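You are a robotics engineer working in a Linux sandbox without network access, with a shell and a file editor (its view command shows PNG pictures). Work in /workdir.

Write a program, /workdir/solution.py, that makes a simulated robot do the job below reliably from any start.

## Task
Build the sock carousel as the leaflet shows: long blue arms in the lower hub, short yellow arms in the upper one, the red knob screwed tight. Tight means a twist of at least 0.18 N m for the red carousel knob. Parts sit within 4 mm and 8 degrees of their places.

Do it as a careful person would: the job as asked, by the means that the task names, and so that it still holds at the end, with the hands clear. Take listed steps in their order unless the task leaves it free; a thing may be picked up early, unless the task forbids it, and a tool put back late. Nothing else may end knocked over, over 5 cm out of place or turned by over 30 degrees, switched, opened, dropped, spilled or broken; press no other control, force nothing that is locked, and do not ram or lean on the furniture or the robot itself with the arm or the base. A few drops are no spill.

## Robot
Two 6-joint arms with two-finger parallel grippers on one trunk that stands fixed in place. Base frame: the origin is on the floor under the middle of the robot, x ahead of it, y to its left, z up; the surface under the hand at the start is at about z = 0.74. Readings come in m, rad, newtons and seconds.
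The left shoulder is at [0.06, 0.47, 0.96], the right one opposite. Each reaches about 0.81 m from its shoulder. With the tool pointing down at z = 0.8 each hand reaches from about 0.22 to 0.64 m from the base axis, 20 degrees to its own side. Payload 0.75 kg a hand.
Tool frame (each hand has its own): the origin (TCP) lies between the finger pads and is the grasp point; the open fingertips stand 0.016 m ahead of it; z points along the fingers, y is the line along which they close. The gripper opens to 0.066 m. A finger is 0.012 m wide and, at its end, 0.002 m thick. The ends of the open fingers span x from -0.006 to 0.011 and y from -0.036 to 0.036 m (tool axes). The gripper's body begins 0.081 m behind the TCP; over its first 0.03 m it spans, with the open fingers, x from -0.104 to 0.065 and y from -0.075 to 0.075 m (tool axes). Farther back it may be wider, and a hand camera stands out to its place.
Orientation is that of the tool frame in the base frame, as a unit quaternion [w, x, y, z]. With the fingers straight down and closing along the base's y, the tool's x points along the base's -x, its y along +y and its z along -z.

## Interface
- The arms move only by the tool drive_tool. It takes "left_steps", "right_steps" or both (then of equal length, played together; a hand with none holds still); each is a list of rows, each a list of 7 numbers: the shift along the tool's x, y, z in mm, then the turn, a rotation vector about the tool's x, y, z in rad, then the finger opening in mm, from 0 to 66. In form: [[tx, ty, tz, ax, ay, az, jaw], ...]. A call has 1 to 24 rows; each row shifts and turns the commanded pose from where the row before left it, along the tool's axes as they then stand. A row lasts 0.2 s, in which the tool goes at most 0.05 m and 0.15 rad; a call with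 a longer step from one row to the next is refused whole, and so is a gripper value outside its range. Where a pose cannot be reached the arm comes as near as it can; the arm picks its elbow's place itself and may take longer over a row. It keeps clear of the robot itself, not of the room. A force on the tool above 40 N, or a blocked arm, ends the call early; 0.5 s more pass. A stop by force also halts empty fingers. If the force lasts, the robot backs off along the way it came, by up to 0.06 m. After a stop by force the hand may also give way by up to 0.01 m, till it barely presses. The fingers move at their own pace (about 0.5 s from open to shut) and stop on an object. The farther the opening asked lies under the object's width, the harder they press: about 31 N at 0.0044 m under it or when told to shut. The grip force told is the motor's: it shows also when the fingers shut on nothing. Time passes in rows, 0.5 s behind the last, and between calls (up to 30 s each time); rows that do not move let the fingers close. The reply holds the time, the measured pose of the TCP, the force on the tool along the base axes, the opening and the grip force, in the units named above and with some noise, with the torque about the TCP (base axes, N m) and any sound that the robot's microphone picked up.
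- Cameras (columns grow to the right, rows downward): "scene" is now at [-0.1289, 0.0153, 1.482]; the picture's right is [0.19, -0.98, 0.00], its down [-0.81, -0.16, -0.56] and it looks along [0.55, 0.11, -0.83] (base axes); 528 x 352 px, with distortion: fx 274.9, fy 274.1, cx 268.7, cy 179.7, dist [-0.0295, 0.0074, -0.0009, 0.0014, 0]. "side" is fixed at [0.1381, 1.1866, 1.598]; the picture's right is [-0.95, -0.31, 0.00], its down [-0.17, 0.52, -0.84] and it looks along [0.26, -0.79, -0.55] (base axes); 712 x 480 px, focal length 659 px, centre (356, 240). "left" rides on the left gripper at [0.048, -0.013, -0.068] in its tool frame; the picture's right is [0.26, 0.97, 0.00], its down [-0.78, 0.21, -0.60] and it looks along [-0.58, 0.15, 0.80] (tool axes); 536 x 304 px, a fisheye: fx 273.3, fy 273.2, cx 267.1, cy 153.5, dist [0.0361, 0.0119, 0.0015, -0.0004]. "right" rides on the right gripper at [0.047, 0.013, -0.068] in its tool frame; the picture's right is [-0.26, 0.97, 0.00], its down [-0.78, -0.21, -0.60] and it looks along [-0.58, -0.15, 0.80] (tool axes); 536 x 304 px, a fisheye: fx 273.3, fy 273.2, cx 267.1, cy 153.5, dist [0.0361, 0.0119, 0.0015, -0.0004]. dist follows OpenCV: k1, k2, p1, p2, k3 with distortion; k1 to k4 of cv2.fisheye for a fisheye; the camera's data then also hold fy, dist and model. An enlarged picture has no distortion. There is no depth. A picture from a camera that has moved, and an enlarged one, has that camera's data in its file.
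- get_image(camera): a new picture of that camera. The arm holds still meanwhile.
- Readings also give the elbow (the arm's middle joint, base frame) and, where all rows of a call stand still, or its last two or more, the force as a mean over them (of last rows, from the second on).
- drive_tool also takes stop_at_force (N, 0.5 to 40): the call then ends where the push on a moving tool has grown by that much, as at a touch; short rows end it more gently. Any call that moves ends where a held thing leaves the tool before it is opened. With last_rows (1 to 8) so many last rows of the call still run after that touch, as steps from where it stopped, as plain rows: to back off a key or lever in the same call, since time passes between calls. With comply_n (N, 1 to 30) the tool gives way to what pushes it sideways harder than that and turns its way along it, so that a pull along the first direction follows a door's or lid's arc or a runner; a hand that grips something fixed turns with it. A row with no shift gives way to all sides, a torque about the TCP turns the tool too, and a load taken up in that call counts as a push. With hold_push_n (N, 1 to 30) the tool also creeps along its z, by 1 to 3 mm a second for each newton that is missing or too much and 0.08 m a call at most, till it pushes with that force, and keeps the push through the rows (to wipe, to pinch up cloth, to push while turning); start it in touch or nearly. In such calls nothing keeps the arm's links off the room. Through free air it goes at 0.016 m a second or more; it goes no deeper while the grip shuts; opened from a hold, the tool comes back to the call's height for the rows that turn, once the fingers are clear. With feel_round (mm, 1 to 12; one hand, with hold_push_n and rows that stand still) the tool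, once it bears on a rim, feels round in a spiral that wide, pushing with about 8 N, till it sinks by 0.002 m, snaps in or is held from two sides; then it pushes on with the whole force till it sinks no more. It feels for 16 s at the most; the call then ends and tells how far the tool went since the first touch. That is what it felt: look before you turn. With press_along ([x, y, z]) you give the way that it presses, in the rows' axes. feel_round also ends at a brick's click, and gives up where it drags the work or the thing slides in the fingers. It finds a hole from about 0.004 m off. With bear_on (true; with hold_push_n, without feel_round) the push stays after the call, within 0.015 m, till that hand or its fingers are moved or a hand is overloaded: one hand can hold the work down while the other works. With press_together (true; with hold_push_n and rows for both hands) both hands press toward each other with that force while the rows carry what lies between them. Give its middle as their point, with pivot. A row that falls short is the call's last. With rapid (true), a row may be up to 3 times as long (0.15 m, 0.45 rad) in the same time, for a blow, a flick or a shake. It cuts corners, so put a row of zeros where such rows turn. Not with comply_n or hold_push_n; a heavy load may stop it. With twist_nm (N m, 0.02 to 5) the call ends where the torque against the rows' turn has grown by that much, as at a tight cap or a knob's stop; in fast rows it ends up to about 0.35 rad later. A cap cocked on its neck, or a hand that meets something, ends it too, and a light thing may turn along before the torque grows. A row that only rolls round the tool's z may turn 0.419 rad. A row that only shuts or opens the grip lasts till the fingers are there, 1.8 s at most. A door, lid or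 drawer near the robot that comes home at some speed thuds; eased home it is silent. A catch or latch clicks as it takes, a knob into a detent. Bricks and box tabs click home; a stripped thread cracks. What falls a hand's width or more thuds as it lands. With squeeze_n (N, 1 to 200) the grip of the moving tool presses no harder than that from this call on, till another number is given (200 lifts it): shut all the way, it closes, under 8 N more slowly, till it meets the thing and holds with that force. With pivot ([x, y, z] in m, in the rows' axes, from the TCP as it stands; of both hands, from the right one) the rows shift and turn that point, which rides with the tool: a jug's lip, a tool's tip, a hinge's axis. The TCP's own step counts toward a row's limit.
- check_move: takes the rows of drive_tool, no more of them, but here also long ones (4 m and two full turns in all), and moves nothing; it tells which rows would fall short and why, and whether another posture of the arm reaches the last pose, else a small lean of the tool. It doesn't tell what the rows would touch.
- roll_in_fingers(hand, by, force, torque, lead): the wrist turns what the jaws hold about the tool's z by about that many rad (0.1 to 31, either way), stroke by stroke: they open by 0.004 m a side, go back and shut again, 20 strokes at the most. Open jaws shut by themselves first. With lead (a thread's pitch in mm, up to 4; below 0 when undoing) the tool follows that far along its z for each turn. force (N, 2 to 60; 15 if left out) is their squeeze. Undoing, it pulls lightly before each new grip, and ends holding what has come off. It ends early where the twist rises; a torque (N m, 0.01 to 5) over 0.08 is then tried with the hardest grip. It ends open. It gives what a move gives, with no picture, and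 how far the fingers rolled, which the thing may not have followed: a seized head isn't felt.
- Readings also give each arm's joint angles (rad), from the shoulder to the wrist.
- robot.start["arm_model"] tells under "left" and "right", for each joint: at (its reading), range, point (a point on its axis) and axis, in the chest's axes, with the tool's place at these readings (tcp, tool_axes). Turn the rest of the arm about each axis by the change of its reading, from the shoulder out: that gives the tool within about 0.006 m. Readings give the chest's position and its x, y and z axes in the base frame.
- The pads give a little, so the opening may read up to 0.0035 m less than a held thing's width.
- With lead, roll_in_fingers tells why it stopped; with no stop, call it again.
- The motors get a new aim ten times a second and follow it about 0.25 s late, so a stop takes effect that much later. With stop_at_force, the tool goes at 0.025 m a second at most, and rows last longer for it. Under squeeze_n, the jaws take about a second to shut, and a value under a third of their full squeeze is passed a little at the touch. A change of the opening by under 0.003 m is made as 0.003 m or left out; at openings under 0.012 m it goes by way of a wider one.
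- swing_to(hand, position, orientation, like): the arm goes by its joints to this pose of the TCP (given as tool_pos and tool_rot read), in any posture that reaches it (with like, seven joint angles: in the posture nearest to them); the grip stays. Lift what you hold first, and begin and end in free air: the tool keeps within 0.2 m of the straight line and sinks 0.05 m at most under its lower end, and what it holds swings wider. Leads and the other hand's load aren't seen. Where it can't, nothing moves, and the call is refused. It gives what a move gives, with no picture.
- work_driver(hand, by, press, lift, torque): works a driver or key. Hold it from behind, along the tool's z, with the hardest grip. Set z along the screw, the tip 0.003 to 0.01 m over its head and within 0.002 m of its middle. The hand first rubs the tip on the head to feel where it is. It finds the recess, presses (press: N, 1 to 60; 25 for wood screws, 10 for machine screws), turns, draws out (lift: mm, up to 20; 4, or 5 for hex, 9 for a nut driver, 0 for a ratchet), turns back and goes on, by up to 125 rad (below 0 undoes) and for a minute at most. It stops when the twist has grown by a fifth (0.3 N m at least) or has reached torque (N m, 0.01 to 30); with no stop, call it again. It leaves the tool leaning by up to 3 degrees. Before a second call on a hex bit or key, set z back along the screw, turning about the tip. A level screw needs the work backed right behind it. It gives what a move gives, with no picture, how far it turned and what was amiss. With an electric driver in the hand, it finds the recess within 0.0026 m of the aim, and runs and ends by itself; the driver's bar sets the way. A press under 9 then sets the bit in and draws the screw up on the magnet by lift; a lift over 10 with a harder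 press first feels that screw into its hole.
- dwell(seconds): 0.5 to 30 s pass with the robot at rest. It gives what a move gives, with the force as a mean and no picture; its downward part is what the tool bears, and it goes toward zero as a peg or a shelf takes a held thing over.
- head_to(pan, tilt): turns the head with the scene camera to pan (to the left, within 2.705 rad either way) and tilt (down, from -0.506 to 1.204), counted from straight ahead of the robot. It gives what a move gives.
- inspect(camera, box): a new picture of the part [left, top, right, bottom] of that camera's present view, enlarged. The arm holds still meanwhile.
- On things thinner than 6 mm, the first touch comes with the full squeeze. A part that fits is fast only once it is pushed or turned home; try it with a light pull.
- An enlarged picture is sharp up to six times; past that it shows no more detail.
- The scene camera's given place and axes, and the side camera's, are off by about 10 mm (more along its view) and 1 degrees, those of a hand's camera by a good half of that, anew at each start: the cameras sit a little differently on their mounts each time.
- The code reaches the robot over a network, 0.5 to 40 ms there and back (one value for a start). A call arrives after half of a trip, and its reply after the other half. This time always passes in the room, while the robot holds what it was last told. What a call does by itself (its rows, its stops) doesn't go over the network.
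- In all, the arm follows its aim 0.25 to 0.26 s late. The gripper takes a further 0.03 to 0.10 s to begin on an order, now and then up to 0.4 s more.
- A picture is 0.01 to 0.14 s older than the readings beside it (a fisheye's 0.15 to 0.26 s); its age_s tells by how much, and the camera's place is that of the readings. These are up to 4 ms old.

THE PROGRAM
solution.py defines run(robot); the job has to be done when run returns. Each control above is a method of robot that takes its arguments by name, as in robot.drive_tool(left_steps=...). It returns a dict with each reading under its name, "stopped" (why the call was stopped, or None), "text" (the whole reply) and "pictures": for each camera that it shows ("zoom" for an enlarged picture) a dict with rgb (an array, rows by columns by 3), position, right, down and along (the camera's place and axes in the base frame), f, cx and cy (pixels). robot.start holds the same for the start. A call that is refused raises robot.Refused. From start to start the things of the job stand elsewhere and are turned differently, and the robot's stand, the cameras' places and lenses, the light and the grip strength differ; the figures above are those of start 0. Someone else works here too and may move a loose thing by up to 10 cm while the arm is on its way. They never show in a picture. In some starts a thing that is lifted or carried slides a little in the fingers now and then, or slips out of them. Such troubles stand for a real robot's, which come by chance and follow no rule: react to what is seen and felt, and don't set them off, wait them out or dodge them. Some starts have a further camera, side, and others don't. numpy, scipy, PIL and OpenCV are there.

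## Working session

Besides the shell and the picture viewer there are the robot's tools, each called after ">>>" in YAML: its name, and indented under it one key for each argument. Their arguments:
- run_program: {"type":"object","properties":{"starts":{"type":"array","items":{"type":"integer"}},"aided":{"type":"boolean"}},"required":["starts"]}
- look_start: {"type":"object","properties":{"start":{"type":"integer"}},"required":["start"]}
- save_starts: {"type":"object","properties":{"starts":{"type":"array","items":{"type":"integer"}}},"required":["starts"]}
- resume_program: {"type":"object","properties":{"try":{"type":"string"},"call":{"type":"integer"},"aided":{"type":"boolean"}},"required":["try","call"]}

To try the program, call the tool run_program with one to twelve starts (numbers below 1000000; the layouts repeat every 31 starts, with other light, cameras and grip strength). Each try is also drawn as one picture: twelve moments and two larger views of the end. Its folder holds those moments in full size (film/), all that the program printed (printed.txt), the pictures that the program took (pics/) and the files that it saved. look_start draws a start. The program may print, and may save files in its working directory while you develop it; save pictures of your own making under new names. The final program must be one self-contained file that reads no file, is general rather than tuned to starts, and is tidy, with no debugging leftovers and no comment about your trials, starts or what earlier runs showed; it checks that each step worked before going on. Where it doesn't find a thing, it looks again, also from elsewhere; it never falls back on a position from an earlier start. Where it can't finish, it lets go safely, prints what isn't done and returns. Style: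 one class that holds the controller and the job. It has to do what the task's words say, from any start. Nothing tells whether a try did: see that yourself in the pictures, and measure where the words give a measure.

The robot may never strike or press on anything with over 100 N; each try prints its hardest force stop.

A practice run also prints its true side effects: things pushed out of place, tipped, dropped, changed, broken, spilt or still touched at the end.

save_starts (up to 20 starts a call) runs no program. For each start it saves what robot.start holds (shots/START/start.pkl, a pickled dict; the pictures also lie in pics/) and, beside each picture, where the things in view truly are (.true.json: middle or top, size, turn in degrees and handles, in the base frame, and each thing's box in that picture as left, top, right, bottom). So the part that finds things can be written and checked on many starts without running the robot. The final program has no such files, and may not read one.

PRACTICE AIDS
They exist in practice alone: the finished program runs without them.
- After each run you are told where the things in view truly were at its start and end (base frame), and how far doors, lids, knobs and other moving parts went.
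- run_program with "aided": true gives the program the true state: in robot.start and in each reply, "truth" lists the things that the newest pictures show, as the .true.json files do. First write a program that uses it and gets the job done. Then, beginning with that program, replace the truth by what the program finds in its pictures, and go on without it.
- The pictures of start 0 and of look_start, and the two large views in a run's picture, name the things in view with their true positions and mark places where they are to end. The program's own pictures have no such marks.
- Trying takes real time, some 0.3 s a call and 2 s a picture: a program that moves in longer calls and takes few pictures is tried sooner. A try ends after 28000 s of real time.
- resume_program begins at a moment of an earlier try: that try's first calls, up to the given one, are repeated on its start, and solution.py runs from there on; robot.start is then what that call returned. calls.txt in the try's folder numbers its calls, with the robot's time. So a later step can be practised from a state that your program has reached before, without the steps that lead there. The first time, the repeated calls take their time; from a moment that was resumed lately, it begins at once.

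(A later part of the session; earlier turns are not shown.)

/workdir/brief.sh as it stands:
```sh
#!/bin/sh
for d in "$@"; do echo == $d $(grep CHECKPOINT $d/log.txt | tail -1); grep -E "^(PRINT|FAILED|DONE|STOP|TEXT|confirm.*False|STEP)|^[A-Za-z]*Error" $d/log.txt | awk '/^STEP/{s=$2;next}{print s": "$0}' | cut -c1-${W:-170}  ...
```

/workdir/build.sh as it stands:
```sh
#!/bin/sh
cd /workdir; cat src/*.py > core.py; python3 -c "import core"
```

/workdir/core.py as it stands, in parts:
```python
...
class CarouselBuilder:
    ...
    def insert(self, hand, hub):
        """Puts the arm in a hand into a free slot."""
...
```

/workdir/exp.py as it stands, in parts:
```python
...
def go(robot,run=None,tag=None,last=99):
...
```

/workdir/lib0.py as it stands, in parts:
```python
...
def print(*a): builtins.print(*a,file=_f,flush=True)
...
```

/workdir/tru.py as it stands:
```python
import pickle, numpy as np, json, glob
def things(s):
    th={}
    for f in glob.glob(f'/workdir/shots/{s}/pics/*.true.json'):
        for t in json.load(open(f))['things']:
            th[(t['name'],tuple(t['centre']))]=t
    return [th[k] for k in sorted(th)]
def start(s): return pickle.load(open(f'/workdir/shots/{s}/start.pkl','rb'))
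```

```bash
cd /workdir && for f in t11.py t12.py t13.py t14.py sc.py; do echo "#### $f"; cat $f | cut -c1-260; done; ls shots | tr '\n' ' '; ls runs | tr '\n' ' '; python3 -c "
import tru,json
print(json.dumps(tru.things(18))[:1500])"
```

```text
#### t11.py
from sc import *
R={}
def add(n,sh,uv,r):
    u,v=np.round(uv).astype(int)
    p=sh.logs[max(v-r,0):v+r+1,max(u-r,0):u+r+1].reshape(-1,3); R.setdefault(n,[]).append(np.c_[p[:,0]-p[:,1],p[:,1]-p[:,2],p.mean(1)])
for s in range(31):
    st=tru.start(s)
    for cam in('scene','left','right'):
        sh=shot_from(st['pictures'][cam],np.eye(4)); import json
        for t in json.load(open(glob.glob(f'/workdir/shots/{s}/pics/*{cam}.true.json')[0]))['things']:
            if t['name'] in('blue hub','yellow hub','teal hub cover'):
                l,tp,r,b=t.get('box',(0,0,0,0))
                if r-l<14 or b-tp<14 or min(l,tp)<2: continue
                p=sh.logs[int(tp+(b-tp)*.25):int(b-(b-tp)*.25),int(l+(r-l)*.25):int(r-(r-l)*.25)].reshape(-1,3); m=np.median(np.c_[p[:,0]-p[:,1],p[:,1]-p[:,2],p.mean(1)],0)
                if np.abs(m[:2]).max()>.35: R.setdefault(t['name']+(' s' if cam=='scene' else ' h'),[]).append(m[None])
for s in range(12):
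    sh=scene(s); m=unexplained(sh,[]); 
    for n,lay,o in(('knob','red',(29,29,14,10)),):
        P=blobs([sh],[m],signs(SHAPES['knob'])[0],(np.abs(PLAN[...,1]-50)<560)&(PLAN[...,0]>340)&(PLAN[...,0]<770),1)[0]; add('knob',sh,pixels(sh,P[:3,3]),9)
    add('table',sh,pixels(sh,np.array([700,-330,740.])),9); add('table',sh,pixels(sh,np.array([400,150,740.])),3)
for k,v in sorted(R.items()):
    v=np.vstack(v); print(k,len(v),*np.percentile(v,[2,15,50,85,98],axis=0).T)
#### t12.py
from exp import *
def replay(run):
    S=int(run.split('start')[1]); b,_=pickle.load(open(f'/workdir/runs/{run}/cp_survey.pkl','rb')); T=from_truth(tru.things(S%31))
    for t in b.things: t.fitted=t.name=='foot'
    for h in b.hands:
        D=pickle.load(open(f'/workdir/runs/{run}/survey_{h.name}.pkl','rb')); shots=[unpack(d) for d in D]
        for s,d in zip(shots,D): s.screens=d['screens']
        t0=time.time(); p=[s.pose for s in shots]; b.interpret(h,shots); print(S,h.name,'%.0fs'%(time.time()-t0),[(s.pose[:3,3]-q[:3,3]).round(1) for s,q in zip(shots,p)],round(b.boards[b.hands.index(h)].match,2))
        for k,s in enumerate(shots): cv2.imwrite(f'v/s{S}{h.name}{k}.png',draw(b.things+b.boards,s))
        for t in b.loose(h):
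            c=carry(t.pose,t.shape.middle); U=[u for u in T if u.name==t.name]
            if U:
                u=min(U,key=lambda u:norm(np.array(u.truth['centre'])*1000-c)); print('  ',t.name,(c-np.array(u.truth['centre'])*1000).round(1),'m%.2f'%t.match,'dy%.0f'%(wrap(heading(t.pose[:3,0])-u.truth['yaw'])*(t.shape.kind=='arm')),'tilt %.0f/%d'%(angle(t.
            else: print('  ',t.name,'m%.2f'%t.match)
if __name__=='__main__':
    for r in sys.argv[1:]: replay(r)
#### t13.py
from exp import *
b,n=pickle.load(open('runs/015_start2/cp_arm0.pkl','rb'))
L,R=b.hands
print(L.q,R.q,R.pose[:3,3],R.pose[:3,2],[f[:3,3] for f in links(R,R.q)])
print(b.thing('blue hub').pose, b.free_slots(b.thing('blue hub')))
#### t14.py
from exp import *
ims=[]
for s in 0,2,5:
    b,_=pickle.load(open(f'runs/021_start{s}/cp_0.pkl','rb'))
    st=pickle.load(open(f'runs/021_start{s}/start.pkl','rb'))
    for h in b.hands:
        p=st['pictures'][h.name]
        K=np.array([[p['f'],0,p['cx']-.5],[0,p.get('fy',p['f']),p['cy']-.5],[0,0,1]])
        K2=np.array([[600,0,400],[0,600,60],[0,0,1.]])
        m=cv2.fisheye.initUndistortRectifyMap(K,np.array(p['dist'],float),np.eye(3),K2,(800,460),cv2.CV_32F)
        im=cv2.remap(p['rgb'][...,::-1],*m,cv2.INTER_CUBIC); im=(255*(im/255.)**.6).astype(np.uint8)
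        for mount,col in (h.nominal,(0,0,255)),(h.mount,(0,255,0)):
            for y in -33,33:
                for x in -4,9:
                    l=carry(inv(mount),(x,y,16)); u=l[:2]/l[2]*600+(400,60); cv2.circle(im,tuple(u.astype(int)),3,col,-1)
        cv2.putText(im,f'{s} {h.name} {gap(h.nominal,h.mount)[:3].round(1)}',(5,20),0,.7,(0,255,255),2)
        ims.append(im)
cv2.imwrite('v/a.png',np.vstack([np.hstack(ims[i:i+2]) for i in (0,2,4)]))
#### sc.py
from dev import *
import glob,tru
def scene(s):
    f=sorted(glob.glob(f'/workdir/runs/01[3-9]_start{s}/scene.pkl')+glob.glob(f'/workdir/runs/0[2-9]?_start{s}/scene.pkl'))[0]
    p=stitched(pickle.load(open(f,'rb'))); return shot_from(p,camera_pose(p))
def top(shot,z=745,x=(850,260),y=(660,-560),im=None):
    X,Y=np.meshgrid(np.arange(x[0],x[1],-1.),np.arange(y[0],y[1],-1.),indexing='ij')
    return sample(shot.rgb if im is None else im,pixels(shot,np.dstack([X,Y,X*0+z])))
0 1 10 11 12 13 14 15 16 17 18 19 2 20 21 22 23 24 25 26 27 28 29 3 30 4 5 6 7 8 9 003_start0 004_start0 005_start0 006_start0 006_start1 006_start13 007_start0 007_start1 008_start0 008_start2 008_start5 009_start2 010_start2 011_start2 012_start2 013_start0 013_start1 013_start10 013_start11 013_start2 013_start3 013_start4 013_start5 013_start6 013_start7 013_start8 013_start9 014_start2 014_start7 015_start2 016_start2 017_start2 018_start0 018_start2 018_start5 019_start5 020_start5 021_start0 021_start2 021_start5 022_start0 022_start18 022_start2 022_start20 022_start25 022_start5 [{"name": "blue hub", "centre": [0.433, 0.37, 0.76], "size": [0.058, 0.057, 0.024], "yaw": 6.0, "tilt": 0, "foot_top_z": [0.748, 0.772], "box": [384, 120, 425, 162]}, {"name": "carousel foot", "centre": [0.569, 0.043, 0.859], "size": [0.15, 0.15, 0.238], "yaw": -101.0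, "tilt": 0, "foot_top_z": [0.74, 0.978], "box": [112, 116, 227, 308]}, {"name": "long blue peg arm", "centre": [0.601, 0.454, 0.767], "size": [0.128, 0.008, 0.032], "yaw": -24.0, "tilt": 14, "foot_top_z": [0.738, 0.796]}, {"name": "long blue peg arm", "centre": [0.606, 0.394, 0.768], "size": [0.128, 0.008, 0.032], "yaw": 9.0, "tilt": 0, "foot_top_z": [0.752, 0.784]}, {"name": "long blue peg arm", "centre": [0.612, 0.354, 0.768], "size": [0.128, 0.008, 0.032], "yaw": 9.0, "tilt": 0, "foot_top_z": [0.752, 0.784], "box": [334, 210, 348, 245]}, {"name": "long blue peg arm", "centre": [0.619, 0.315, 0.768], "size": [0.128, 0.008, 0.032], "yaw": 9.0, "tilt": 0, "foot_top_z": [0.752, 0.784], "box": [315, 188, 338, 245]}, {"name": "long blue peg arm", "centre": [0.625, 0.275, 0.768], "size": [0.128, 0.008, 0.032], "yaw": 9.0, "tilt": 0, "foot_top_z": [0.752, 0.784], "box": [295, 187, 314, 244]}, {"name": "short yellow peg arm", "centre": [0.403, -0.316, 0.756], "size": [0.094, 0.008, 0.032], "yaw": -81.0, "tilt": 3, "foot_top_z": [0.738, 0.774], "box": [-46, 18, 6, 49]}, {"name": "short yellow peg arm", "centre": [0.601, -0.315, 0.768], "size": [0.094, 0.008, 0.032], "yaw": 0.0, "tilt": 0, "foot_top_z": [0.752, 0.784], 
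```

```bash
cd /workdir && ./build.sh && cat > solution.py <<'E'
from exp import *
def run(robot): go(robot,last=1)
E
```

```text
(no output)
```

>>> run_program:
  starts: [32,34,35,37,38,39,40,41,42,43,44,45]

```text
start 32: the program crashed; ended at 0 s after 0 calls; force stops 0; side effects: none; picture: runs/023_start32/film.png
truly, at the start (base frame, m): carousel foot middle [0.512, 0.087, 0.859], turned 96.0 degrees; blue hub middle [0.461, 0.443, 0.76], turned -173.0 degrees; long blue peg arm middle [0.632, 0.536, 0.744], turned -6.0 degrees; long blue peg arm middle [0.618, 0.415, 0.768], turned 0.0 degrees; long blue peg arm middle [0.401, 0.284, 0.756], turned 72.0 degrees; long blue peg arm middle [0.618, 0.335, 0.768], turned 0.0 degrees; long blue peg arm middle [0.493, 0.333, 0.764], turned -133.0 degrees; yellow hub middle [0.485, -0.235, 0.76], turned -90.0 degrees; short yellow peg arm middle [0.601, -0.155, 0.768], turned 0.0 degrees; short yellow peg arm middle [0.42, -0.274, 0.749], turned -89.0 degrees; short yellow peg arm middle [0.601, -0.235, 0.768], turned 0.0 degrees; short yellow peg arm middle [0.601, -0.275, 0.768], turned 0.0 degrees; short yellow peg arm middle [0.601, -0.386, 0.749], turned 128.0 degrees; white carousel post middle [0.392, 0.381, 0.777], turned -164.0 degrees; white flanged spool middle [0.385, -0.191, 0.768], turned -126.0 degrees; teal hub cover middle [0.504, -0.331, 0.761], turned -160.0 degrees
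truly, at the end (base frame, m): carousel foot middle [0.512, 0.087, 0.859], turned 96.0 degrees; blue hub middle [0.461, 0.443, 0.76], turned -173.0 degrees; long blue peg arm middle [0.632, 0.536, 0.744], turned -6.0 degrees; long blue peg arm middle [0.618, 0.415, 0.768], turned 0.0 degrees; long blue peg arm middle [0.401, 0.284, 0.756], turned 72.0 degrees; long blue peg arm middle [0.618, 0.335, 0.768], turned 0.0 degrees; long blue peg arm middle [0.493, 0.333, 0.764], turned -133.0 degrees; yellow hub middle [0.485, -0.235, 0.76], turned -90.0 degrees; short yellow peg arm middle [0.601, -0.155, 0.768], turned 0.0 degrees; short yellow peg arm middle [0.42, -0.274, 0.749], turned -89.0 degrees; short yellow peg arm middle [0.601, -0.235, 0.768], turned 0.0 degrees; short yellow peg arm middle [0.601, -0.275, 0.768], turned 0.0 degrees; short yellow peg arm middle [0.601, -0.386, 0.749], turned 128.0 degrees; white carousel post middle [0.392, 0.381, 0.777], turned -164.0 degrees; white flanged spool middle [0.385, -0.191, 0.768], turned -126.0 degrees; teal hub cover middle [0.504, -0.331, 0.761], turned -160.0 degrees
Traceback (most recent call last):
  File "solution.py", line 1, in <module>
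    from exp import *
ModuleNotFoundError: No module named 'exp'

start 34: the program crashed; ended at 0 s after 0 calls; force stops 0; side effects: none; picture: runs/023_start34/film.png
truly, at the start (base frame, m): carousel foot middle [0.528, 0.114, 0.859], turned 55.0 degrees; blue hub middle [0.443, 0.526, 0.758], turned -95.0 degrees; long blue peg arm middle [0.608, 0.522, 0.762], turned -110.0 degrees; long blue peg arm middle [0.428, 0.376, 0.759], turned -116.0 degrees; long blue peg arm middle [0.63, 0.378, 0.768], turned -5.0 degrees; long blue peg arm middle [0.626, 0.338, 0.768], turned -5.0 degrees; long blue peg arm middle [0.578, 0.274, 0.764], turned 159.0 degrees; yellow hub middle [0.505, -0.2, 0.76], turned 0.0 degrees; short yellow peg arm middle [0.432, -0.088, 0.748], turned -92.0 degrees; short yellow peg arm middle [0.542, -0.318, 0.763], turned 92.0 degrees; short yellow peg arm middle [0.623, -0.212, 0.768], turned 4.0 degrees; short yellow peg arm middle [0.626, -0.252, 0.768], turned 4.0 degrees; short yellow peg arm middle [0.577, -0.353, 0.75], turned 46.0 degrees; white carousel post middle [0.706, 0.482, 0.785], turned 121.0 degrees; white flanged spool middle [0.404, -0.241, 0.768], turned -10.0 degrees; teal hub cover middle [0.418, -0.327, 0.753], turned -11.0 degrees
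truly, at the end (base frame, m): carousel foot middle [0.528, 0.114, 0.859], turned 55.0 degrees; blue hub middle [0.443, 0.526, 0.758], turned -95.0 degrees; long blue peg arm middle [0.608, 0.522, 0.762], turned -110.0 degrees; long blue peg arm middle [0.428, 0.376, 0.759], turned -116.0 degrees; long blue peg arm middle [0.63, 0.378, 0.768], turned -5.0 degrees; long blue peg arm middle [0.626, 0.338, 0.768], turned -5.0 degrees; long blue peg arm middle [0.578, 0.274, 0.764], turned 159.0 degrees; yellow hub middle [0.505, -0.2, 0.76], turned 0.0 degrees; short yellow peg arm middle [0.432, -0.088, 0.748], turned -92.0 degrees; short yellow peg arm middle [0.542, -0.318, 0.763], turned 92.0 degrees; short yellow peg arm middle [0.623, -0.212, 0.768], turned 4.0 degrees; short yellow peg arm middle [0.626, -0.252, 0.768], turned 4.0 degrees; short yellow peg arm middle [0.577, -0.353, 0.75], turned 46.0 degrees; white carousel post middle [0.706, 0.482, 0.785], turned 121.0 degrees; white flanged spool middle [0.404, -0.241, 0.768], turned -10.0 degrees; teal hub cover middle [0.418, -0.327, 0.753], turned -11.0 degrees
Traceback (most recent call last):
  File "solution.py", line 1, in <module>
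    from exp import *
ModuleNotFoundError: No module named 'exp'

start 35: the program crashed; ended at 0 s after 0 calls; force stops 0; side effects: none; picture: runs/023_start35/film.png
truly, at the start (base frame, m): carousel foot middle [0.473, 0.079, 0.859], turned 139.0 degrees; blue hub middle [0.496, 0.521, 0.757], turned -14.0 degrees; long blue peg arm middle [0.647, 0.52, 0.756], turned -3.0 degrees; long blue peg arm middle [0.618, 0.415, 0.768], turned 0.0 degrees; long blue peg arm middle [0.553, 0.446, 0.767], turned 172.0 degrees; long blue peg arm middle [0.585, 0.191, 0.744], turned -16.0 degrees; long blue peg arm middle [0.519, 0.308, 0.764], turned -165.0 degrees; yellow hub middle [0.474, -0.251, 0.76], turned -82.0 degrees; short yellow peg arm middle [0.555, -0.087, 0.749], turned -101.0 degrees; short yellow peg arm middle [0.583, -0.195, 0.768], turned 8.0 degrees; short yellow peg arm middle [0.588, -0.235, 0.768], turned 8.0 degrees; short yellow peg arm middle [0.555, -0.267, 0.752], turned 100.0 degrees; short yellow peg arm middle [0.545, -0.396, 0.749], turned 93.0 degrees; white carousel post middle [0.393, 0.41, 0.777], turned 53.0 degrees; white flanged spool middle [0.427, -0.174, 0.776], turned 47.0 degrees; teal hub cover middle [0.417, -0.341, 0.756], turned -50.0 degrees
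truly, at the end (base frame, m): carousel foot middle [0.473, 0.079, 0.859], turned 139.0 degrees; blue hub middle [0.496, 0.521, 0.757], turned -14.0 degrees; long blue peg arm middle [0.647, 0.52, 0.756], turned -3.0 degrees; long blue peg arm middle [0.618, 0.415, 0.768], turned 0.0 degrees; long blue peg arm middle [0.553, 0.446, 0.767], turned 172.0 degrees; long blue peg arm middle [0.585, 0.191, 0.744], turned -16.0 degrees; long blue peg arm middle [0.519, 0.308, 0.764], turned -165.0 degrees; yellow hub middle [0.474, -0.251, 0.76], turned -82.0 degrees; short yellow peg arm middle [0.555, -0.087, 0.749], turned -101.0 degrees; short yellow peg arm middle [0.583, -0.195, 0.768], turned 8.0 degrees; short yellow peg arm middle [0.588, -0.235, 0.768], turned 8.0 degrees; short yellow peg arm middle [0.555, -0.267, 0.752], turned 100.0 degrees; short yellow peg arm middle [0.545, -0.396, 0.749], turned 93.0 degrees; white carousel post middle [0.393, 0.41, 0.777], turned 53.0 degrees; white flanged spool middle [0.427, -0.174, 0.776], turned 47.0 degrees; teal hub cover middle [0.417, -0.341, 0.756], turned -50.0 degrees
Traceback (most recent call last):
  File "solution.py", line 1, in <module>
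    from exp import *
ModuleNotFoundError: No module named 'exp'

start 37: the program crashed; ended at 0 s after 0 calls; force stops 0; side effects: none; picture: runs/023_start37/film.png
truly, at the start (base frame, m): carousel foot middle [0.482, 0.006, 0.859], turned -40.0 degrees; blue hub middle [0.421, 0.262, 0.758], turned -8.0 degrees; long blue peg arm middle [0.396, 0.417, 0.756], turned 53.0 degrees; long blue peg arm middle [0.622, 0.462, 0.749], turned 11.0 degrees; long blue peg arm middle [0.618, 0.325, 0.768], turned 0.0 degrees; long blue peg arm middle [0.618, 0.285, 0.768], turned 0.0 degrees; long blue peg arm middle [0.618, 0.245, 0.768], turned 0.0 degrees; yellow hub middle [0.51, -0.314, 0.76], turned 84.0 degrees; short yellow peg arm middle [0.589, -0.15, 0.75], turned -162.0 degrees; short yellow peg arm middle [0.601, -0.245, 0.768], turned 0.0 degrees; short yellow peg arm middle [0.601, -0.285, 0.768], turned 0.0 degrees; short yellow peg arm middle [0.601, -0.325, 0.768], turned 0.0 degrees; short yellow peg arm middle [0.601, -0.365, 0.768], turned 0.0 degrees; white carousel post middle [0.436, 0.332, 0.785], turned 67.0 degrees; white flanged spool middle [0.406, -0.181, 0.768], turned -74.0 degrees; teal hub cover middle [0.451, -0.402, 0.761], turned 7.0 degrees
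truly, at the end (base frame, m): carousel foot middle [0.482, 0.006, 0.859], turned -40.0 degrees; blue hub middle [0.421, 0.262, 0.758], turned -8.0 degrees; long blue peg arm middle [0.396, 0.417, 0.756], turned 53.0 degrees; long blue peg arm middle [0.622, 0.462, 0.749], turned 11.0 degrees; long blue peg arm middle [0.618, 0.325, 0.768], turned 0.0 degrees; long blue peg arm middle [0.618, 0.285, 0.768], turned 0.0 degrees; long blue peg arm middle [0.618, 0.245, 0.768], turned 0.0 degrees; yellow hub middle [0.51, -0.314, 0.76], turned 84.0 degrees; short yellow peg arm middle [0.589, -0.15, 0.75], turned -162.0 degrees; short yellow peg arm middle [0.601, -0.245, 0.768], turned 0.0 degrees; short yellow peg arm middle [0.601, -0.285, 0.768], turned 0.0 degrees; short yellow peg arm middle [0.601, -0.325, 0.768], turned 0.0 degrees; short yellow peg arm middle [0.601, -0.365, 0.768], turned 0.0 degrees; white carousel post middle [0.436, 0.332, 0.785], turned 67.0 degrees; white flanged spool middle [0.406, -0.181, 0.768], turned -74.0 degrees; teal hub cover middle [0.451, -0.402, 0.761], turned 7.0 degrees
Traceback (most recent call last):
  File "solution.py", line 1, in <module>
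    from exp import *
ModuleNotFoundError: No module named 'exp'

start 38: the program crashed; ended at 0 s after 0 calls; force stops 0; side effects: none; picture: runs/023_start38/film.png
truly, at the start (base frame, m): carousel foot middle [0.538, 0.075, 0.859], turned -158.0 degrees; blue hub middle [0.463, 0.47, 0.76], turned 82.0 degrees; long blue peg arm middle [0.679, 0.523, 0.744], turned -34.0 degrees; long blue peg arm middle [0.592, 0.4, 0.764], turned -90.0 degrees; long blue peg arm middle [0.406, 0.265, 0.756], turned -72.0 degrees; long blue peg arm middle [0.526, 0.255, 0.764], turned -98.0 degrees; long blue peg arm middle [0.616, 0.274, 0.768], turned 0.0 degrees; yellow hub middle [0.513, -0.212, 0.76], turned 172.0 degrees; short yellow peg arm middle [0.6, -0.105, 0.752], turned -5.0 degrees; short yellow peg arm middle [0.44, -0.261, 0.751], turned -11.0 degrees; short yellow peg arm middle [0.617, -0.232, 0.768], turned -4.0 degrees; short yellow peg arm middle [0.591, -0.351, 0.764], turned -169.0 degrees; short yellow peg arm middle [0.611, -0.311, 0.768], turned -4.0 degrees; white carousel post middle [0.549, 0.439, 0.785], turned -9.0 degrees; white flanged spool middle [0.39, -0.184, 0.768], turned -52.0 degrees; teal hub cover middle [0.488, -0.338, 0.761], turned 63.0 degrees
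truly, at the end (base frame, m): carousel foot middle [0.538, 0.075, 0.859], turned -158.0 degrees; blue hub middle [0.463, 0.47, 0.76], turned 82.0 degrees; long blue peg arm middle [0.679, 0.523, 0.744], turned -34.0 degrees; long blue peg arm middle [0.592, 0.4, 0.764], turned -90.0 degrees; long blue peg arm middle [0.406, 0.265, 0.756], turned -72.0 degrees; long blue peg arm middle [0.526, 0.255, 0.764], turned -98.0 degrees; long blue peg arm middle [0.616, 0.274, 0.768], turned 0.0 degrees; yellow hub middle [0.513, -0.212, 0.76], turned 172.0 degrees; short yellow peg arm middle [0.6, -0.105, 0.752], turned -5.0 degrees; short yellow peg arm middle [0.44, -0.261, 0.751], turned -11.0 degrees; short yellow peg arm middle [0.617, -0.232, 0.768], turned -4.0 degrees; short yellow peg arm middle [0.591, -0.351, 0.764], turned -169.0 degrees; short yellow peg arm middle [0.611, -0.311, 0.768], turned -4.0 degrees; white carousel post middle [0.549, 0.439, 0.785], turned -9.0 degrees; white flanged spool middle [0.39, -0.184, 0.768], turned -52.0 degrees; teal hub cover middle [0.488, -0.338, 0.761], turned 63.0 degrees
Traceback (most recent call last):
  File "solution.py", line 1, in <module>
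    from exp import *
ModuleNotFoundError: No module named 'exp'

start 39: the program crashed; ended at 0 s after 0 calls; force stops 0; side effects: none; picture: runs/023_start39/film.png
truly, at the start (base frame, m): carousel foot middle [0.569, 0.087, 0.859], turned -75.0 degrees; blue hub middle [0.494, 0.524, 0.752], turned -11.0 degrees; long blue peg arm middle [0.634, 0.491, 0.762], turned -99.0 degrees; long blue peg arm middle [0.595, 0.376, 0.768], turned -2.0 degrees; long blue peg arm middle [0.389, 0.413, 0.756], turned -118.0 degrees; long blue peg arm middle [0.522, 0.258, 0.764], turned -111.0 degrees; long blue peg arm middle [0.617, 0.296, 0.764], turned -86.0 degrees; yellow hub middle [0.432, -0.231, 0.76], turned -149.0 degrees; short yellow peg arm middle [0.601, -0.155, 0.768], turned 0.0 degrees; short yellow peg arm middle [0.601, -0.195, 0.768], turned 0.0 degrees; short yellow peg arm middle [0.601, -0.235, 0.768], turned 0.0 degrees; short yellow peg arm middle [0.492, -0.301, 0.752], turned -7.0 degrees; short yellow peg arm middle [0.534, -0.349, 0.752], turned 174.0 degrees; white carousel post middle [0.689, 0.476, 0.785], turned 163.0 degrees; white flanged spool middle [0.49, -0.112, 0.776], turned 3.0 degrees; teal hub cover middle [0.417, -0.353, 0.756], turned 161.0 degrees
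truly, at the end (base frame, m): carousel foot middle [0.569, 0.087, 0.859], turned -75.0 degrees; blue hub middle [0.494, 0.524, 0.752], turned -11.0 degrees; long blue peg arm middle [0.634, 0.491, 0.762], turned -99.0 degrees; long blue peg arm middle [0.595, 0.376, 0.768], turned -2.0 degrees; long blue peg arm middle [0.389, 0.413, 0.756], turned -118.0 degrees; long blue peg arm middle [0.522, 0.258, 0.764], turned -111.0 degrees; long blue peg arm middle [0.617, 0.296, 0.764], turned -86.0 degrees; yellow hub middle [0.432, -0.231, 0.76], turned -149.0 degrees; short yellow peg arm middle [0.601, -0.155, 0.768], turned 0.0 degrees; short yellow peg arm middle [0.601, -0.195, 0.768], turned 0.0 degrees; short yellow peg arm middle [0.601, -0.235, 0.768], turned 0.0 degrees; short yellow peg arm middle [0.492, -0.301, 0.752], turned -7.0 degrees; short yellow peg arm middle [0.534, -0.349, 0.752], turned 174.0 degrees; white carousel post middle [0.689, 0.476, 0.785], turned 163.0 degrees; white flanged spool middle [0.49, -0.112, 0.776], turned 3.0 degrees; teal hub cover middle [0.417, -0.353, 0.756], turned 161.0 degrees
Traceback (most recent call last):
  File "solution.py", line 1, in <module>
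    from exp import *
ModuleNotFoundError: No module named 'exp'

start 40: the program crashed; ended at 0 s after 0 calls; force stops 0; side effects: none; picture: runs/023_start40/film.png
truly, at the start (base frame, m): carousel foot middle [0.511, 0.071, 0.859], turned -130.0 degrees; blue hub middle [0.493, 0.437, 0.76], turned -92.0 degrees; long blue peg arm middle [0.626, 0.443, 0.768], turned -2.0 degrees; long blue peg arm middle [0.531, 0.508, 0.759], turned 25.0 degrees; long blue peg arm middle [0.472, 0.37, 0.764], turned -171.0 degrees; long blue peg arm middle [0.543, 0.305, 0.766], turned -177.0 degrees; long blue peg arm middle [0.62, 0.258, 0.766], turned 163.0 degrees; yellow hub middle [0.505, -0.238, 0.76], turned -89.0 degrees; short yellow peg arm middle [0.534, -0.152, 0.752], turned 138.0 degrees; short yellow peg arm middle [0.621, -0.197, 0.768], turned 1.0 degrees; short yellow peg arm middle [0.621, -0.237, 0.768], turned 1.0 degrees; short yellow peg arm middle [0.621, -0.277, 0.768], turned 1.0 degrees; short yellow peg arm middle [0.622, -0.317, 0.768], turned 1.0 degrees; white carousel post middle [0.404, 0.493, 0.777], turned 112.0 degrees; white flanged spool middle [0.392, -0.206, 0.768], turned -155.0 degrees; teal hub cover middle [0.439, -0.32, 0.753], turned -84.0 degrees
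truly, at the end (base frame, m): carousel foot middle [0.511, 0.071, 0.859], turned -130.0 degrees; blue hub middle [0.493, 0.437, 0.76], turned -92.0 degrees; long blue peg arm middle [0.626, 0.443, 0.768], turned -2.0 degrees; long blue peg arm middle [0.531, 0.508, 0.759], turned 25.0 degrees; long blue peg arm middle [0.472, 0.37, 0.764], turned -171.0 degrees; long blue peg arm middle [0.543, 0.305, 0.766], turned -177.0 degrees; long blue peg arm middle [0.62, 0.258, 0.766], turned 163.0 degrees; yellow hub middle [0.505, -0.238, 0.76], turned -89.0 degrees; short yellow peg arm middle [0.534, -0.152, 0.752], turned 138.0 degrees; short yellow peg arm middle [0.621, -0.197, 0.768], turned 1.0 degrees; short yellow peg arm middle [0.621, -0.237, 0.768], turned 1.0 degrees; short yellow peg arm middle [0.621, -0.277, 0.768], turned 1.0 degrees; short yellow peg arm middle [0.622, -0.317, 0.768], turned 1.0 degrees; white carousel post middle [0.404, 0.493, 0.777], turned 112.0 degrees; white flanged spool middle [0.392, -0.206, 0.768], turned -155.0 degrees; teal hub cover middle [0.439, -0.32, 0.753], turned -84.0 degrees
Traceback (most recent call last):
  File "solution.py", line 1, in <module>
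    from exp import *
ModuleNotFoundError: No module named 'exp'

start 41: the program crashed; ended at 0 s after 0 calls; force stops 0; side effects: none; picture: runs/023_start41/film.png
truly, at the start (base frame, m): carousel foot middle [0.539, -0.047, 0.859], turned 7.0 degrees; blue hub middle [0.505, 0.328, 0.76], turned -18.0 degrees; long blue peg arm middle [0.4, 0.23, 0.744], turned -88.0 degrees; long blue peg arm middle [0.685, 0.42, 0.756], turned 3.0 degrees; long blue peg arm middle [0.53, 0.382, 0.764], turned 179.0 degrees; long blue peg arm middle [0.616, 0.231, 0.768], turned -1.0 degrees; long blue peg arm middle [0.523, 0.109, 0.756], turned -25.0 degrees; yellow hub middle [0.485, -0.335, 0.76], turned -90.0 degrees; short yellow peg arm middle [0.569, -0.192, 0.749], turned -150.0 degrees; short yellow peg arm middle [0.601, -0.295, 0.768], turned 0.0 degrees; short yellow peg arm middle [0.601, -0.335, 0.768], turned 0.0 degrees; short yellow peg arm middle [0.601, -0.375, 0.768], turned 0.0 degrees; short yellow peg arm middle [0.601, -0.415, 0.768], turned 0.0 degrees; white carousel post middle [0.578, 0.425, 0.777], turned 2.0 degrees; white flanged spool middle [0.395, -0.234, 0.768], turned -4.0 degrees; teal hub cover middle [0.467, -0.419, 0.761], turned 75.0 degrees
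truly, at the end (base frame, m): carousel foot middle [0.539, -0.047, 0.859], turned 7.0 degrees; blue hub middle [0.505, 0.328, 0.76], turned -18.0 degrees; long blue peg arm middle [0.4, 0.23, 0.744], turned -88.0 degrees; long blue peg arm middle [0.685, 0.42, 0.756], turned 3.0 degrees; long blue peg arm middle [0.53, 0.382, 0.764], turned 179.0 degrees; long blue peg arm middle [0.616, 0.231, 0.768], turned -1.0 degrees; long blue peg arm middle [0.523, 0.109, 0.756], turned -25.0 degrees; yellow hub middle [0.485, -0.335, 0.76], turned -90.0 degrees; short yellow peg arm middle [0.569, -0.192, 0.749], turned -150.0 degrees; short yellow peg arm middle [0.601, -0.295, 0.768], turned 0.0 degrees; short yellow peg arm middle [0.601, -0.335, 0.768], turned 0.0 degrees; short yellow peg arm middle [0.601, -0.375, 0.768], turned 0.0 degrees; short yellow peg arm middle [0.601, -0.415, 0.768], turned 0.0 degrees; white carousel post middle [0.578, 0.425, 0.777], turned 2.0 degrees; white flanged spool middle [0.395, -0.234, 0.768], turned -4.0 degrees; teal hub cover middle [0.467, -0.419, 0.761], turned 75.0 degrees
Traceback (most recent call last):
  File "solution.py", line 1, in <module>
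    from exp import *
ModuleNotFoundError: No module named 'exp'

start 42: the program crashed; ended at 0 s after 0 calls; force stops 0; side effects: none; picture: runs/023_start42/film.png
truly, at the start (base frame, m): carousel foot middle [0.509, -0.046, 0.859], turned 85.0 degrees; blue hub middle [0.502, 0.331, 0.76], turned 77.0 degrees; long blue peg arm middle [0.519, 0.433, 0.744], turned 179.0 degrees; long blue peg arm middle [0.653, 0.425, 0.759], turned 29.0 degrees; long blue peg arm middle [0.402, 0.372, 0.756], turned -88.0 degrees; long blue peg arm middle [0.62, 0.24, 0.768], turned -1.0 degrees; long blue peg arm middle [0.62, 0.2, 0.768], turned -1.0 degrees; yellow hub middle [0.505, -0.321, 0.76], turned -43.0 degrees; short yellow peg arm middle [0.612, -0.259, 0.768], turned -1.0 degrees; short yellow peg arm middle [0.612, -0.315, 0.768], turned 171.0 degrees; short yellow peg arm middle [0.443, -0.371, 0.752], turned 98.0 degrees; short yellow peg arm middle [0.61, -0.379, 0.768], turned -1.0 degrees; short yellow peg arm middle [0.609, -0.419, 0.768], turned -1.0 degrees; white carousel post middle [0.565, 0.279, 0.785], turned -119.0 degrees; white flanged spool middle [0.469, -0.228, 0.776], turned 120.0 degrees; teal hub cover middle [0.493, -0.426, 0.761], turned -91.0 degrees
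truly, at the end (base frame, m): carousel foot middle [0.509, -0.046, 0.859], turned 85.0 degrees; blue hub middle [0.502, 0.331, 0.76], turned 77.0 degrees; long blue peg arm middle [0.519, 0.433, 0.744], turned 179.0 degrees; long blue peg arm middle [0.653, 0.425, 0.759], turned 29.0 degrees; long blue peg arm middle [0.402, 0.372, 0.756], turned -88.0 degrees; long blue peg arm middle [0.62, 0.24, 0.768], turned -1.0 degrees; long blue peg arm middle [0.62, 0.2, 0.768], turned -1.0 degrees; yellow hub middle [0.505, -0.321, 0.76], turned -43.0 degrees; short yellow peg arm middle [0.612, -0.259, 0.768], turned -1.0 degrees; short yellow peg arm middle [0.612, -0.315, 0.768], turned 171.0 degrees; short yellow peg arm middle [0.443, -0.371, 0.752], turned 98.0 degrees; short yellow peg arm middle [0.61, -0.379, 0.768], turned -1.0 degrees; short yellow peg arm middle [0.609, -0.419, 0.768], turned -1.0 degrees; white carousel post middle [0.565, 0.279, 0.785], turned -119.0 degrees; white flanged spool middle [0.469, -0.228, 0.776], turned 120.0 degrees; teal hub cover middle [0.493, -0.426, 0.761], turned -91.0 degrees
Traceback (most recent call last):
  File "solution.py", line 1, in <module>
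    from exp import *
ModuleNotFoundError: No module named 'exp'

start 43: the program crashed; ended at 0 s after 0 calls; force stops 0; side effects: none; picture: runs/023_start43/film.png
truly, at the start (base frame, m): carousel foot middle [0.533, 0.077, 0.859], turned -67.0 degrees; blue hub middle [0.418, 0.49, 0.758], turned -40.0 degrees; long blue peg arm middle [0.537, 0.481, 0.764], turned 87.0 degrees; long blue peg arm middle [0.399, 0.282, 0.744], turned -104.0 degrees; long blue peg arm middle [0.462, 0.381, 0.764], turned 171.0 degrees; long blue peg arm middle [0.618, 0.335, 0.768], turned 0.0 degrees; long blue peg arm middle [0.623, 0.188, 0.744], turned 8.0 degrees; yellow hub middle [0.476, -0.228, 0.76], turned -88.0 degrees; short yellow peg arm middle [0.562, -0.159, 0.767], turned 155.0 degrees; short yellow peg arm middle [0.419, -0.231, 0.752], turned -100.0 degrees; short yellow peg arm middle [0.592, -0.224, 0.768], turned 2.0 degrees; short yellow peg arm middle [0.593, -0.264, 0.768], turned 2.0 degrees; short yellow peg arm middle [0.577, -0.342, 0.764], turned -147.0 degrees; white carousel post middle [0.618, 0.495, 0.785], turned -20.0 degrees; white flanged spool middle [0.419, -0.116, 0.776], turned 98.0 degrees; teal hub cover middle [0.479, -0.317, 0.761], turned -88.0 degrees
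truly, at the end (base frame, m): carousel foot middle [0.533, 0.077, 0.859], turned -67.0 degrees; blue hub middle [0.418, 0.49, 0.758], turned -40.0 degrees; long blue peg arm middle [0.537, 0.481, 0.764], turned 87.0 degrees; long blue peg arm middle [0.399, 0.282, 0.744], turned -104.0 degrees; long blue peg arm middle [0.462, 0.381, 0.764], turned 171.0 degrees; long blue peg arm middle [0.618, 0.335, 0.768], turned 0.0 degrees; long blue peg arm middle [0.623, 0.188, 0.744], turned 8.0 degrees; yellow hub middle [0.476, -0.228, 0.76], turned -88.0 degrees; short yellow peg arm middle [0.562, -0.159, 0.767], turned 155.0 degrees; short yellow peg arm middle [0.419, -0.231, 0.752], turned -100.0 degrees; short yellow peg arm middle [0.592, -0.224, 0.768], turned 2.0 degrees; short yellow peg arm middle [0.593, -0.264, 0.768], turned 2.0 degrees; short yellow peg arm middle [0.577, -0.342, 0.764], turned -147.0 degrees; white carousel post middle [0.618, 0.495, 0.785], turned -20.0 degrees; white flanged spool middle [0.419, -0.116, 0.776], turned 98.0 degrees; teal hub cover middle [0.479, -0.317, 0.761], turned -88.0 degrees
Traceback (most recent call last):
  File "solution.py", line 1, in <module>
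    from exp import *
ModuleNotFoundError: No module named 'exp'

start 44: the program crashed; ended at 0 s after 0 calls; force stops 0; side effects: none; picture: runs/023_start44/film.png
truly, at the start (base frame, m): carousel foot middle [0.525, 0.127, 0.859], turned 168.0 degrees; blue hub middle [0.435, 0.495, 0.76], turned -90.0 degrees; long blue peg arm middle [0.568, 0.505, 0.768], turned 0.0 degrees; long blue peg arm middle [0.54, 0.57, 0.756], turned 175.0 degrees; long blue peg arm middle [0.568, 0.425, 0.768], turned 0.0 degrees; long blue peg arm middle [0.568, 0.385, 0.768], turned 0.0 degrees; long blue peg arm middle [0.568, 0.345, 0.768], turned 0.0 degrees; yellow hub middle [0.431, -0.186, 0.76], turned 33.0 degrees; short yellow peg arm middle [0.559, -0.119, 0.768], turned 3.0 degrees; short yellow peg arm middle [0.568, -0.173, 0.768], turned -179.0 degrees; short yellow peg arm middle [0.563, -0.198, 0.768], turned 3.0 degrees; short yellow peg arm middle [0.566, -0.238, 0.768], turned 3.0 degrees; short yellow peg arm middle [0.568, -0.278, 0.768], turned 3.0 degrees; white carousel post middle [0.335, 0.515, 0.777], turned 166.0 degrees; white flanged spool middle [0.353, -0.07, 0.768], turned 55.0 degrees; teal hub cover middle [0.409, -0.271, 0.761], turned 169.0 degrees
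truly, at the end (base frame, m): carousel foot middle [0.525, 0.127, 0.859], turned 168.0 degrees; blue hub middle [0.435, 0.495, 0.76], turned -90.0 degrees; long blue peg arm middle [0.568, 0.505, 0.768], turned 0.0 degrees; long blue peg arm middle [0.54, 0.57, 0.756], turned 175.0 degrees; long blue peg arm middle [0.568, 0.425, 0.768], turned 0.0 degrees; long blue peg arm middle [0.568, 0.385, 0.768], turned 0.0 degrees; long blue peg arm middle [0.568, 0.345, 0.768], turned 0.0 degrees; yellow hub middle [0.431, -0.186, 0.76], turned 33.0 degrees; short yellow peg arm middle [0.559, -0.119, 0.768], turned 3.0 degrees; short yellow peg arm middle [0.568, -0.173, 0.768], turned -179.0 degrees; short yellow peg arm middle [0.563, -0.198, 0.768], turned 3.0 degrees; short yellow peg arm middle [0.566, -0.238, 0.768], turned 3.0 degrees; short yellow peg arm middle [0.568, -0.278, 0.768], turned 3.0 degrees; white carousel post middle [0.335, 0.515, 0.777], turned 166.0 degrees; white flanged spool middle [0.353, -0.07, 0.768], turned 55.0 degrees; teal hub cover middle [0.409, -0.271, 0.761], turned 169.0 degrees
Traceback (most recent call last):
  File "solution.py", line 1, in <module>
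    from exp import *
ModuleNotFoundError: No module named 'exp'

start 45: the program crashed; ended at 0 s after 0 calls; force stops 0; side effects: none; picture: runs/023_start45/film.png
truly, at the start (base frame, m): carousel foot middle [0.577, -0.016, 0.859], turned -19.0 degrees; blue hub middle [0.564, 0.397, 0.76], turned 160.0 degrees; long blue peg arm middle [0.459, 0.295, 0.764], turned 178.0 degrees; long blue peg arm middle [0.415, 0.415, 0.756], turned -171.0 degrees; long blue peg arm middle [0.618, 0.275, 0.768], turned 0.0 degrees; long blue peg arm middle [0.618, 0.235, 0.768], turned 0.0 degrees; long blue peg arm middle [0.623, 0.109, 0.744], turned 155.0 degrees; yellow hub middle [0.497, -0.339, 0.76], turned -96.0 degrees; short yellow peg arm middle [0.416, -0.269, 0.744], turned 91.0 degrees; short yellow peg arm middle [0.446, -0.369, 0.764], turned -94.0 degrees; short yellow peg arm middle [0.613, -0.351, 0.768], turned -6.0 degrees; short yellow peg arm middle [0.608, -0.39, 0.768], turned -6.0 degrees; short yellow peg arm middle [0.604, -0.43, 0.768], turned -6.0 degrees; white carousel post middle [0.444, 0.251, 0.785], turned 11.0 degrees; white flanged spool middle [0.513, -0.216, 0.776], turned -96.0 degrees; teal hub cover middle [0.488, -0.427, 0.761], turned -96.0 degrees
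truly, at the end (base frame, m): carousel foot middle [0.577, -0.016, 0.859], turned -19.0 degrees; blue hub middle [0.564, 0.397, 0.76], turned 160.0 degrees; long blue peg arm middle [0.459, 0.295, 0.764], turned 178.0 degrees; long blue peg arm middle [0.415, 0.415, 0.756], turned -171.0 degrees; long blue peg arm middle [0.618, 0.275, 0.768], turned 0.0 degrees; long blue peg arm middle [0.618, 0.235, 0.768], turned 0.0 degrees; long blue peg arm middle [0.623, 0.109, 0.744], turned 155.0 degrees; yellow hub middle [0.497, -0.339, 0.76], turned -96.0 degrees; short yellow peg arm middle [0.416, -0.269, 0.744], turned 91.0 degrees; short yellow peg arm middle [0.446, -0.369, 0.764], turned -94.0 degrees; short yellow peg arm middle [0.613, -0.351, 0.768], turned -6.0 degrees; short yellow peg arm middle [0.608, -0.39, 0.768], turned -6.0 degrees; short yellow peg arm middle [0.604, -0.43, 0.768], turned -6.0 degrees; white carousel post middle [0.444, 0.251, 0.785], turned 11.0 degrees; white flanged spool middle [0.513, -0.216, 0.776], turned -96.0 degrees; teal hub cover middle [0.488, -0.427, 0.761], turned -96.0 degrees
Traceback (most recent call last):
  File "solution.py", line 1, in <module>
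    from exp import *
ModuleNotFoundError: No module named 'exp'
```

```bash
cd /workdir; ./brief.sh runs/023*; grep -H "^fine" runs/023*/log.txt | cut -c1-330
```

```text
== runs/023_start32
== runs/023_start34
== runs/023_start35
== runs/023_start37
== runs/023_start38
== runs/023_start39
== runs/023_start40
== runs/023_start41
== runs/023_start42
== runs/023_start43
== runs/023_start44
== runs/023_start45grep: runs/023_start32/log.txt: No such file or directory
grep: runs/023_start32/log.txt: No such file or directory
grep: runs/023_start34/log.txt: No such file or directory
grep: runs/023_start34/log.txt: No such file or directory
grep: runs/023_start35/log.txt: No such file or directory
grep: runs/023_start35/log.txt: No such file or directory
grep: runs/023_start37/log.txt: No such file or directory
grep: runs/023_start37/log.txt: No such file or directory
grep: runs/023_start38/log.txt: No such file or directory
grep: runs/023_start38/log.txt: No such file or directory
grep: runs/023_start39/log.txt: No such file or directory
grep: runs/023_start39/log.txt: No such file or directory
grep: runs/023_start40/log.txt: No such file or directory
grep: runs/023_start40/log.txt: No such file or directory
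grep: runs/023_start41/log.txt: No such file or directory
grep: runs/023_start41/log.txt: No such file or directory
grep: runs/023_start42/log.txt: No such file or directory
grep: runs/023_start42/log.txt: No such file or directory
grep: runs/023_start43/log.txt: No such file or directory
grep: runs/023_start43/log.txt: No such file or directory
grep: runs/023_start44/log.txt: No such file or directory
grep: runs/023_start44/log.txt: No such file or directory
grep: runs/023_start45/log.txt: No such file or directory
grep: runs/023_start45/log.txt: No such file or directory
grep: runs/023*/log.txt: No such file or directory
```

```bash
cd /workdir && cat > stub.sh <<'E'
#!/bin/sh
printf "import sys; sys.path.insert(0,'/workdir')\nfrom exp import *\ndef run(robot): %s\n" "$1" > /workdir/solution.py
cd /tmp && python3 -c "import runpy; runpy.run_path('/workdir/solution.py')['run']" && cat /workdir/solution.py
E
chmod +x stub.sh; ./stub.sh "go(robot,last=0)"; rm -rf runs/023_*
```

```text
import sys; sys.path.insert(0,'/workdir')
from exp import *
def run(robot): go(robot,last=0)
```

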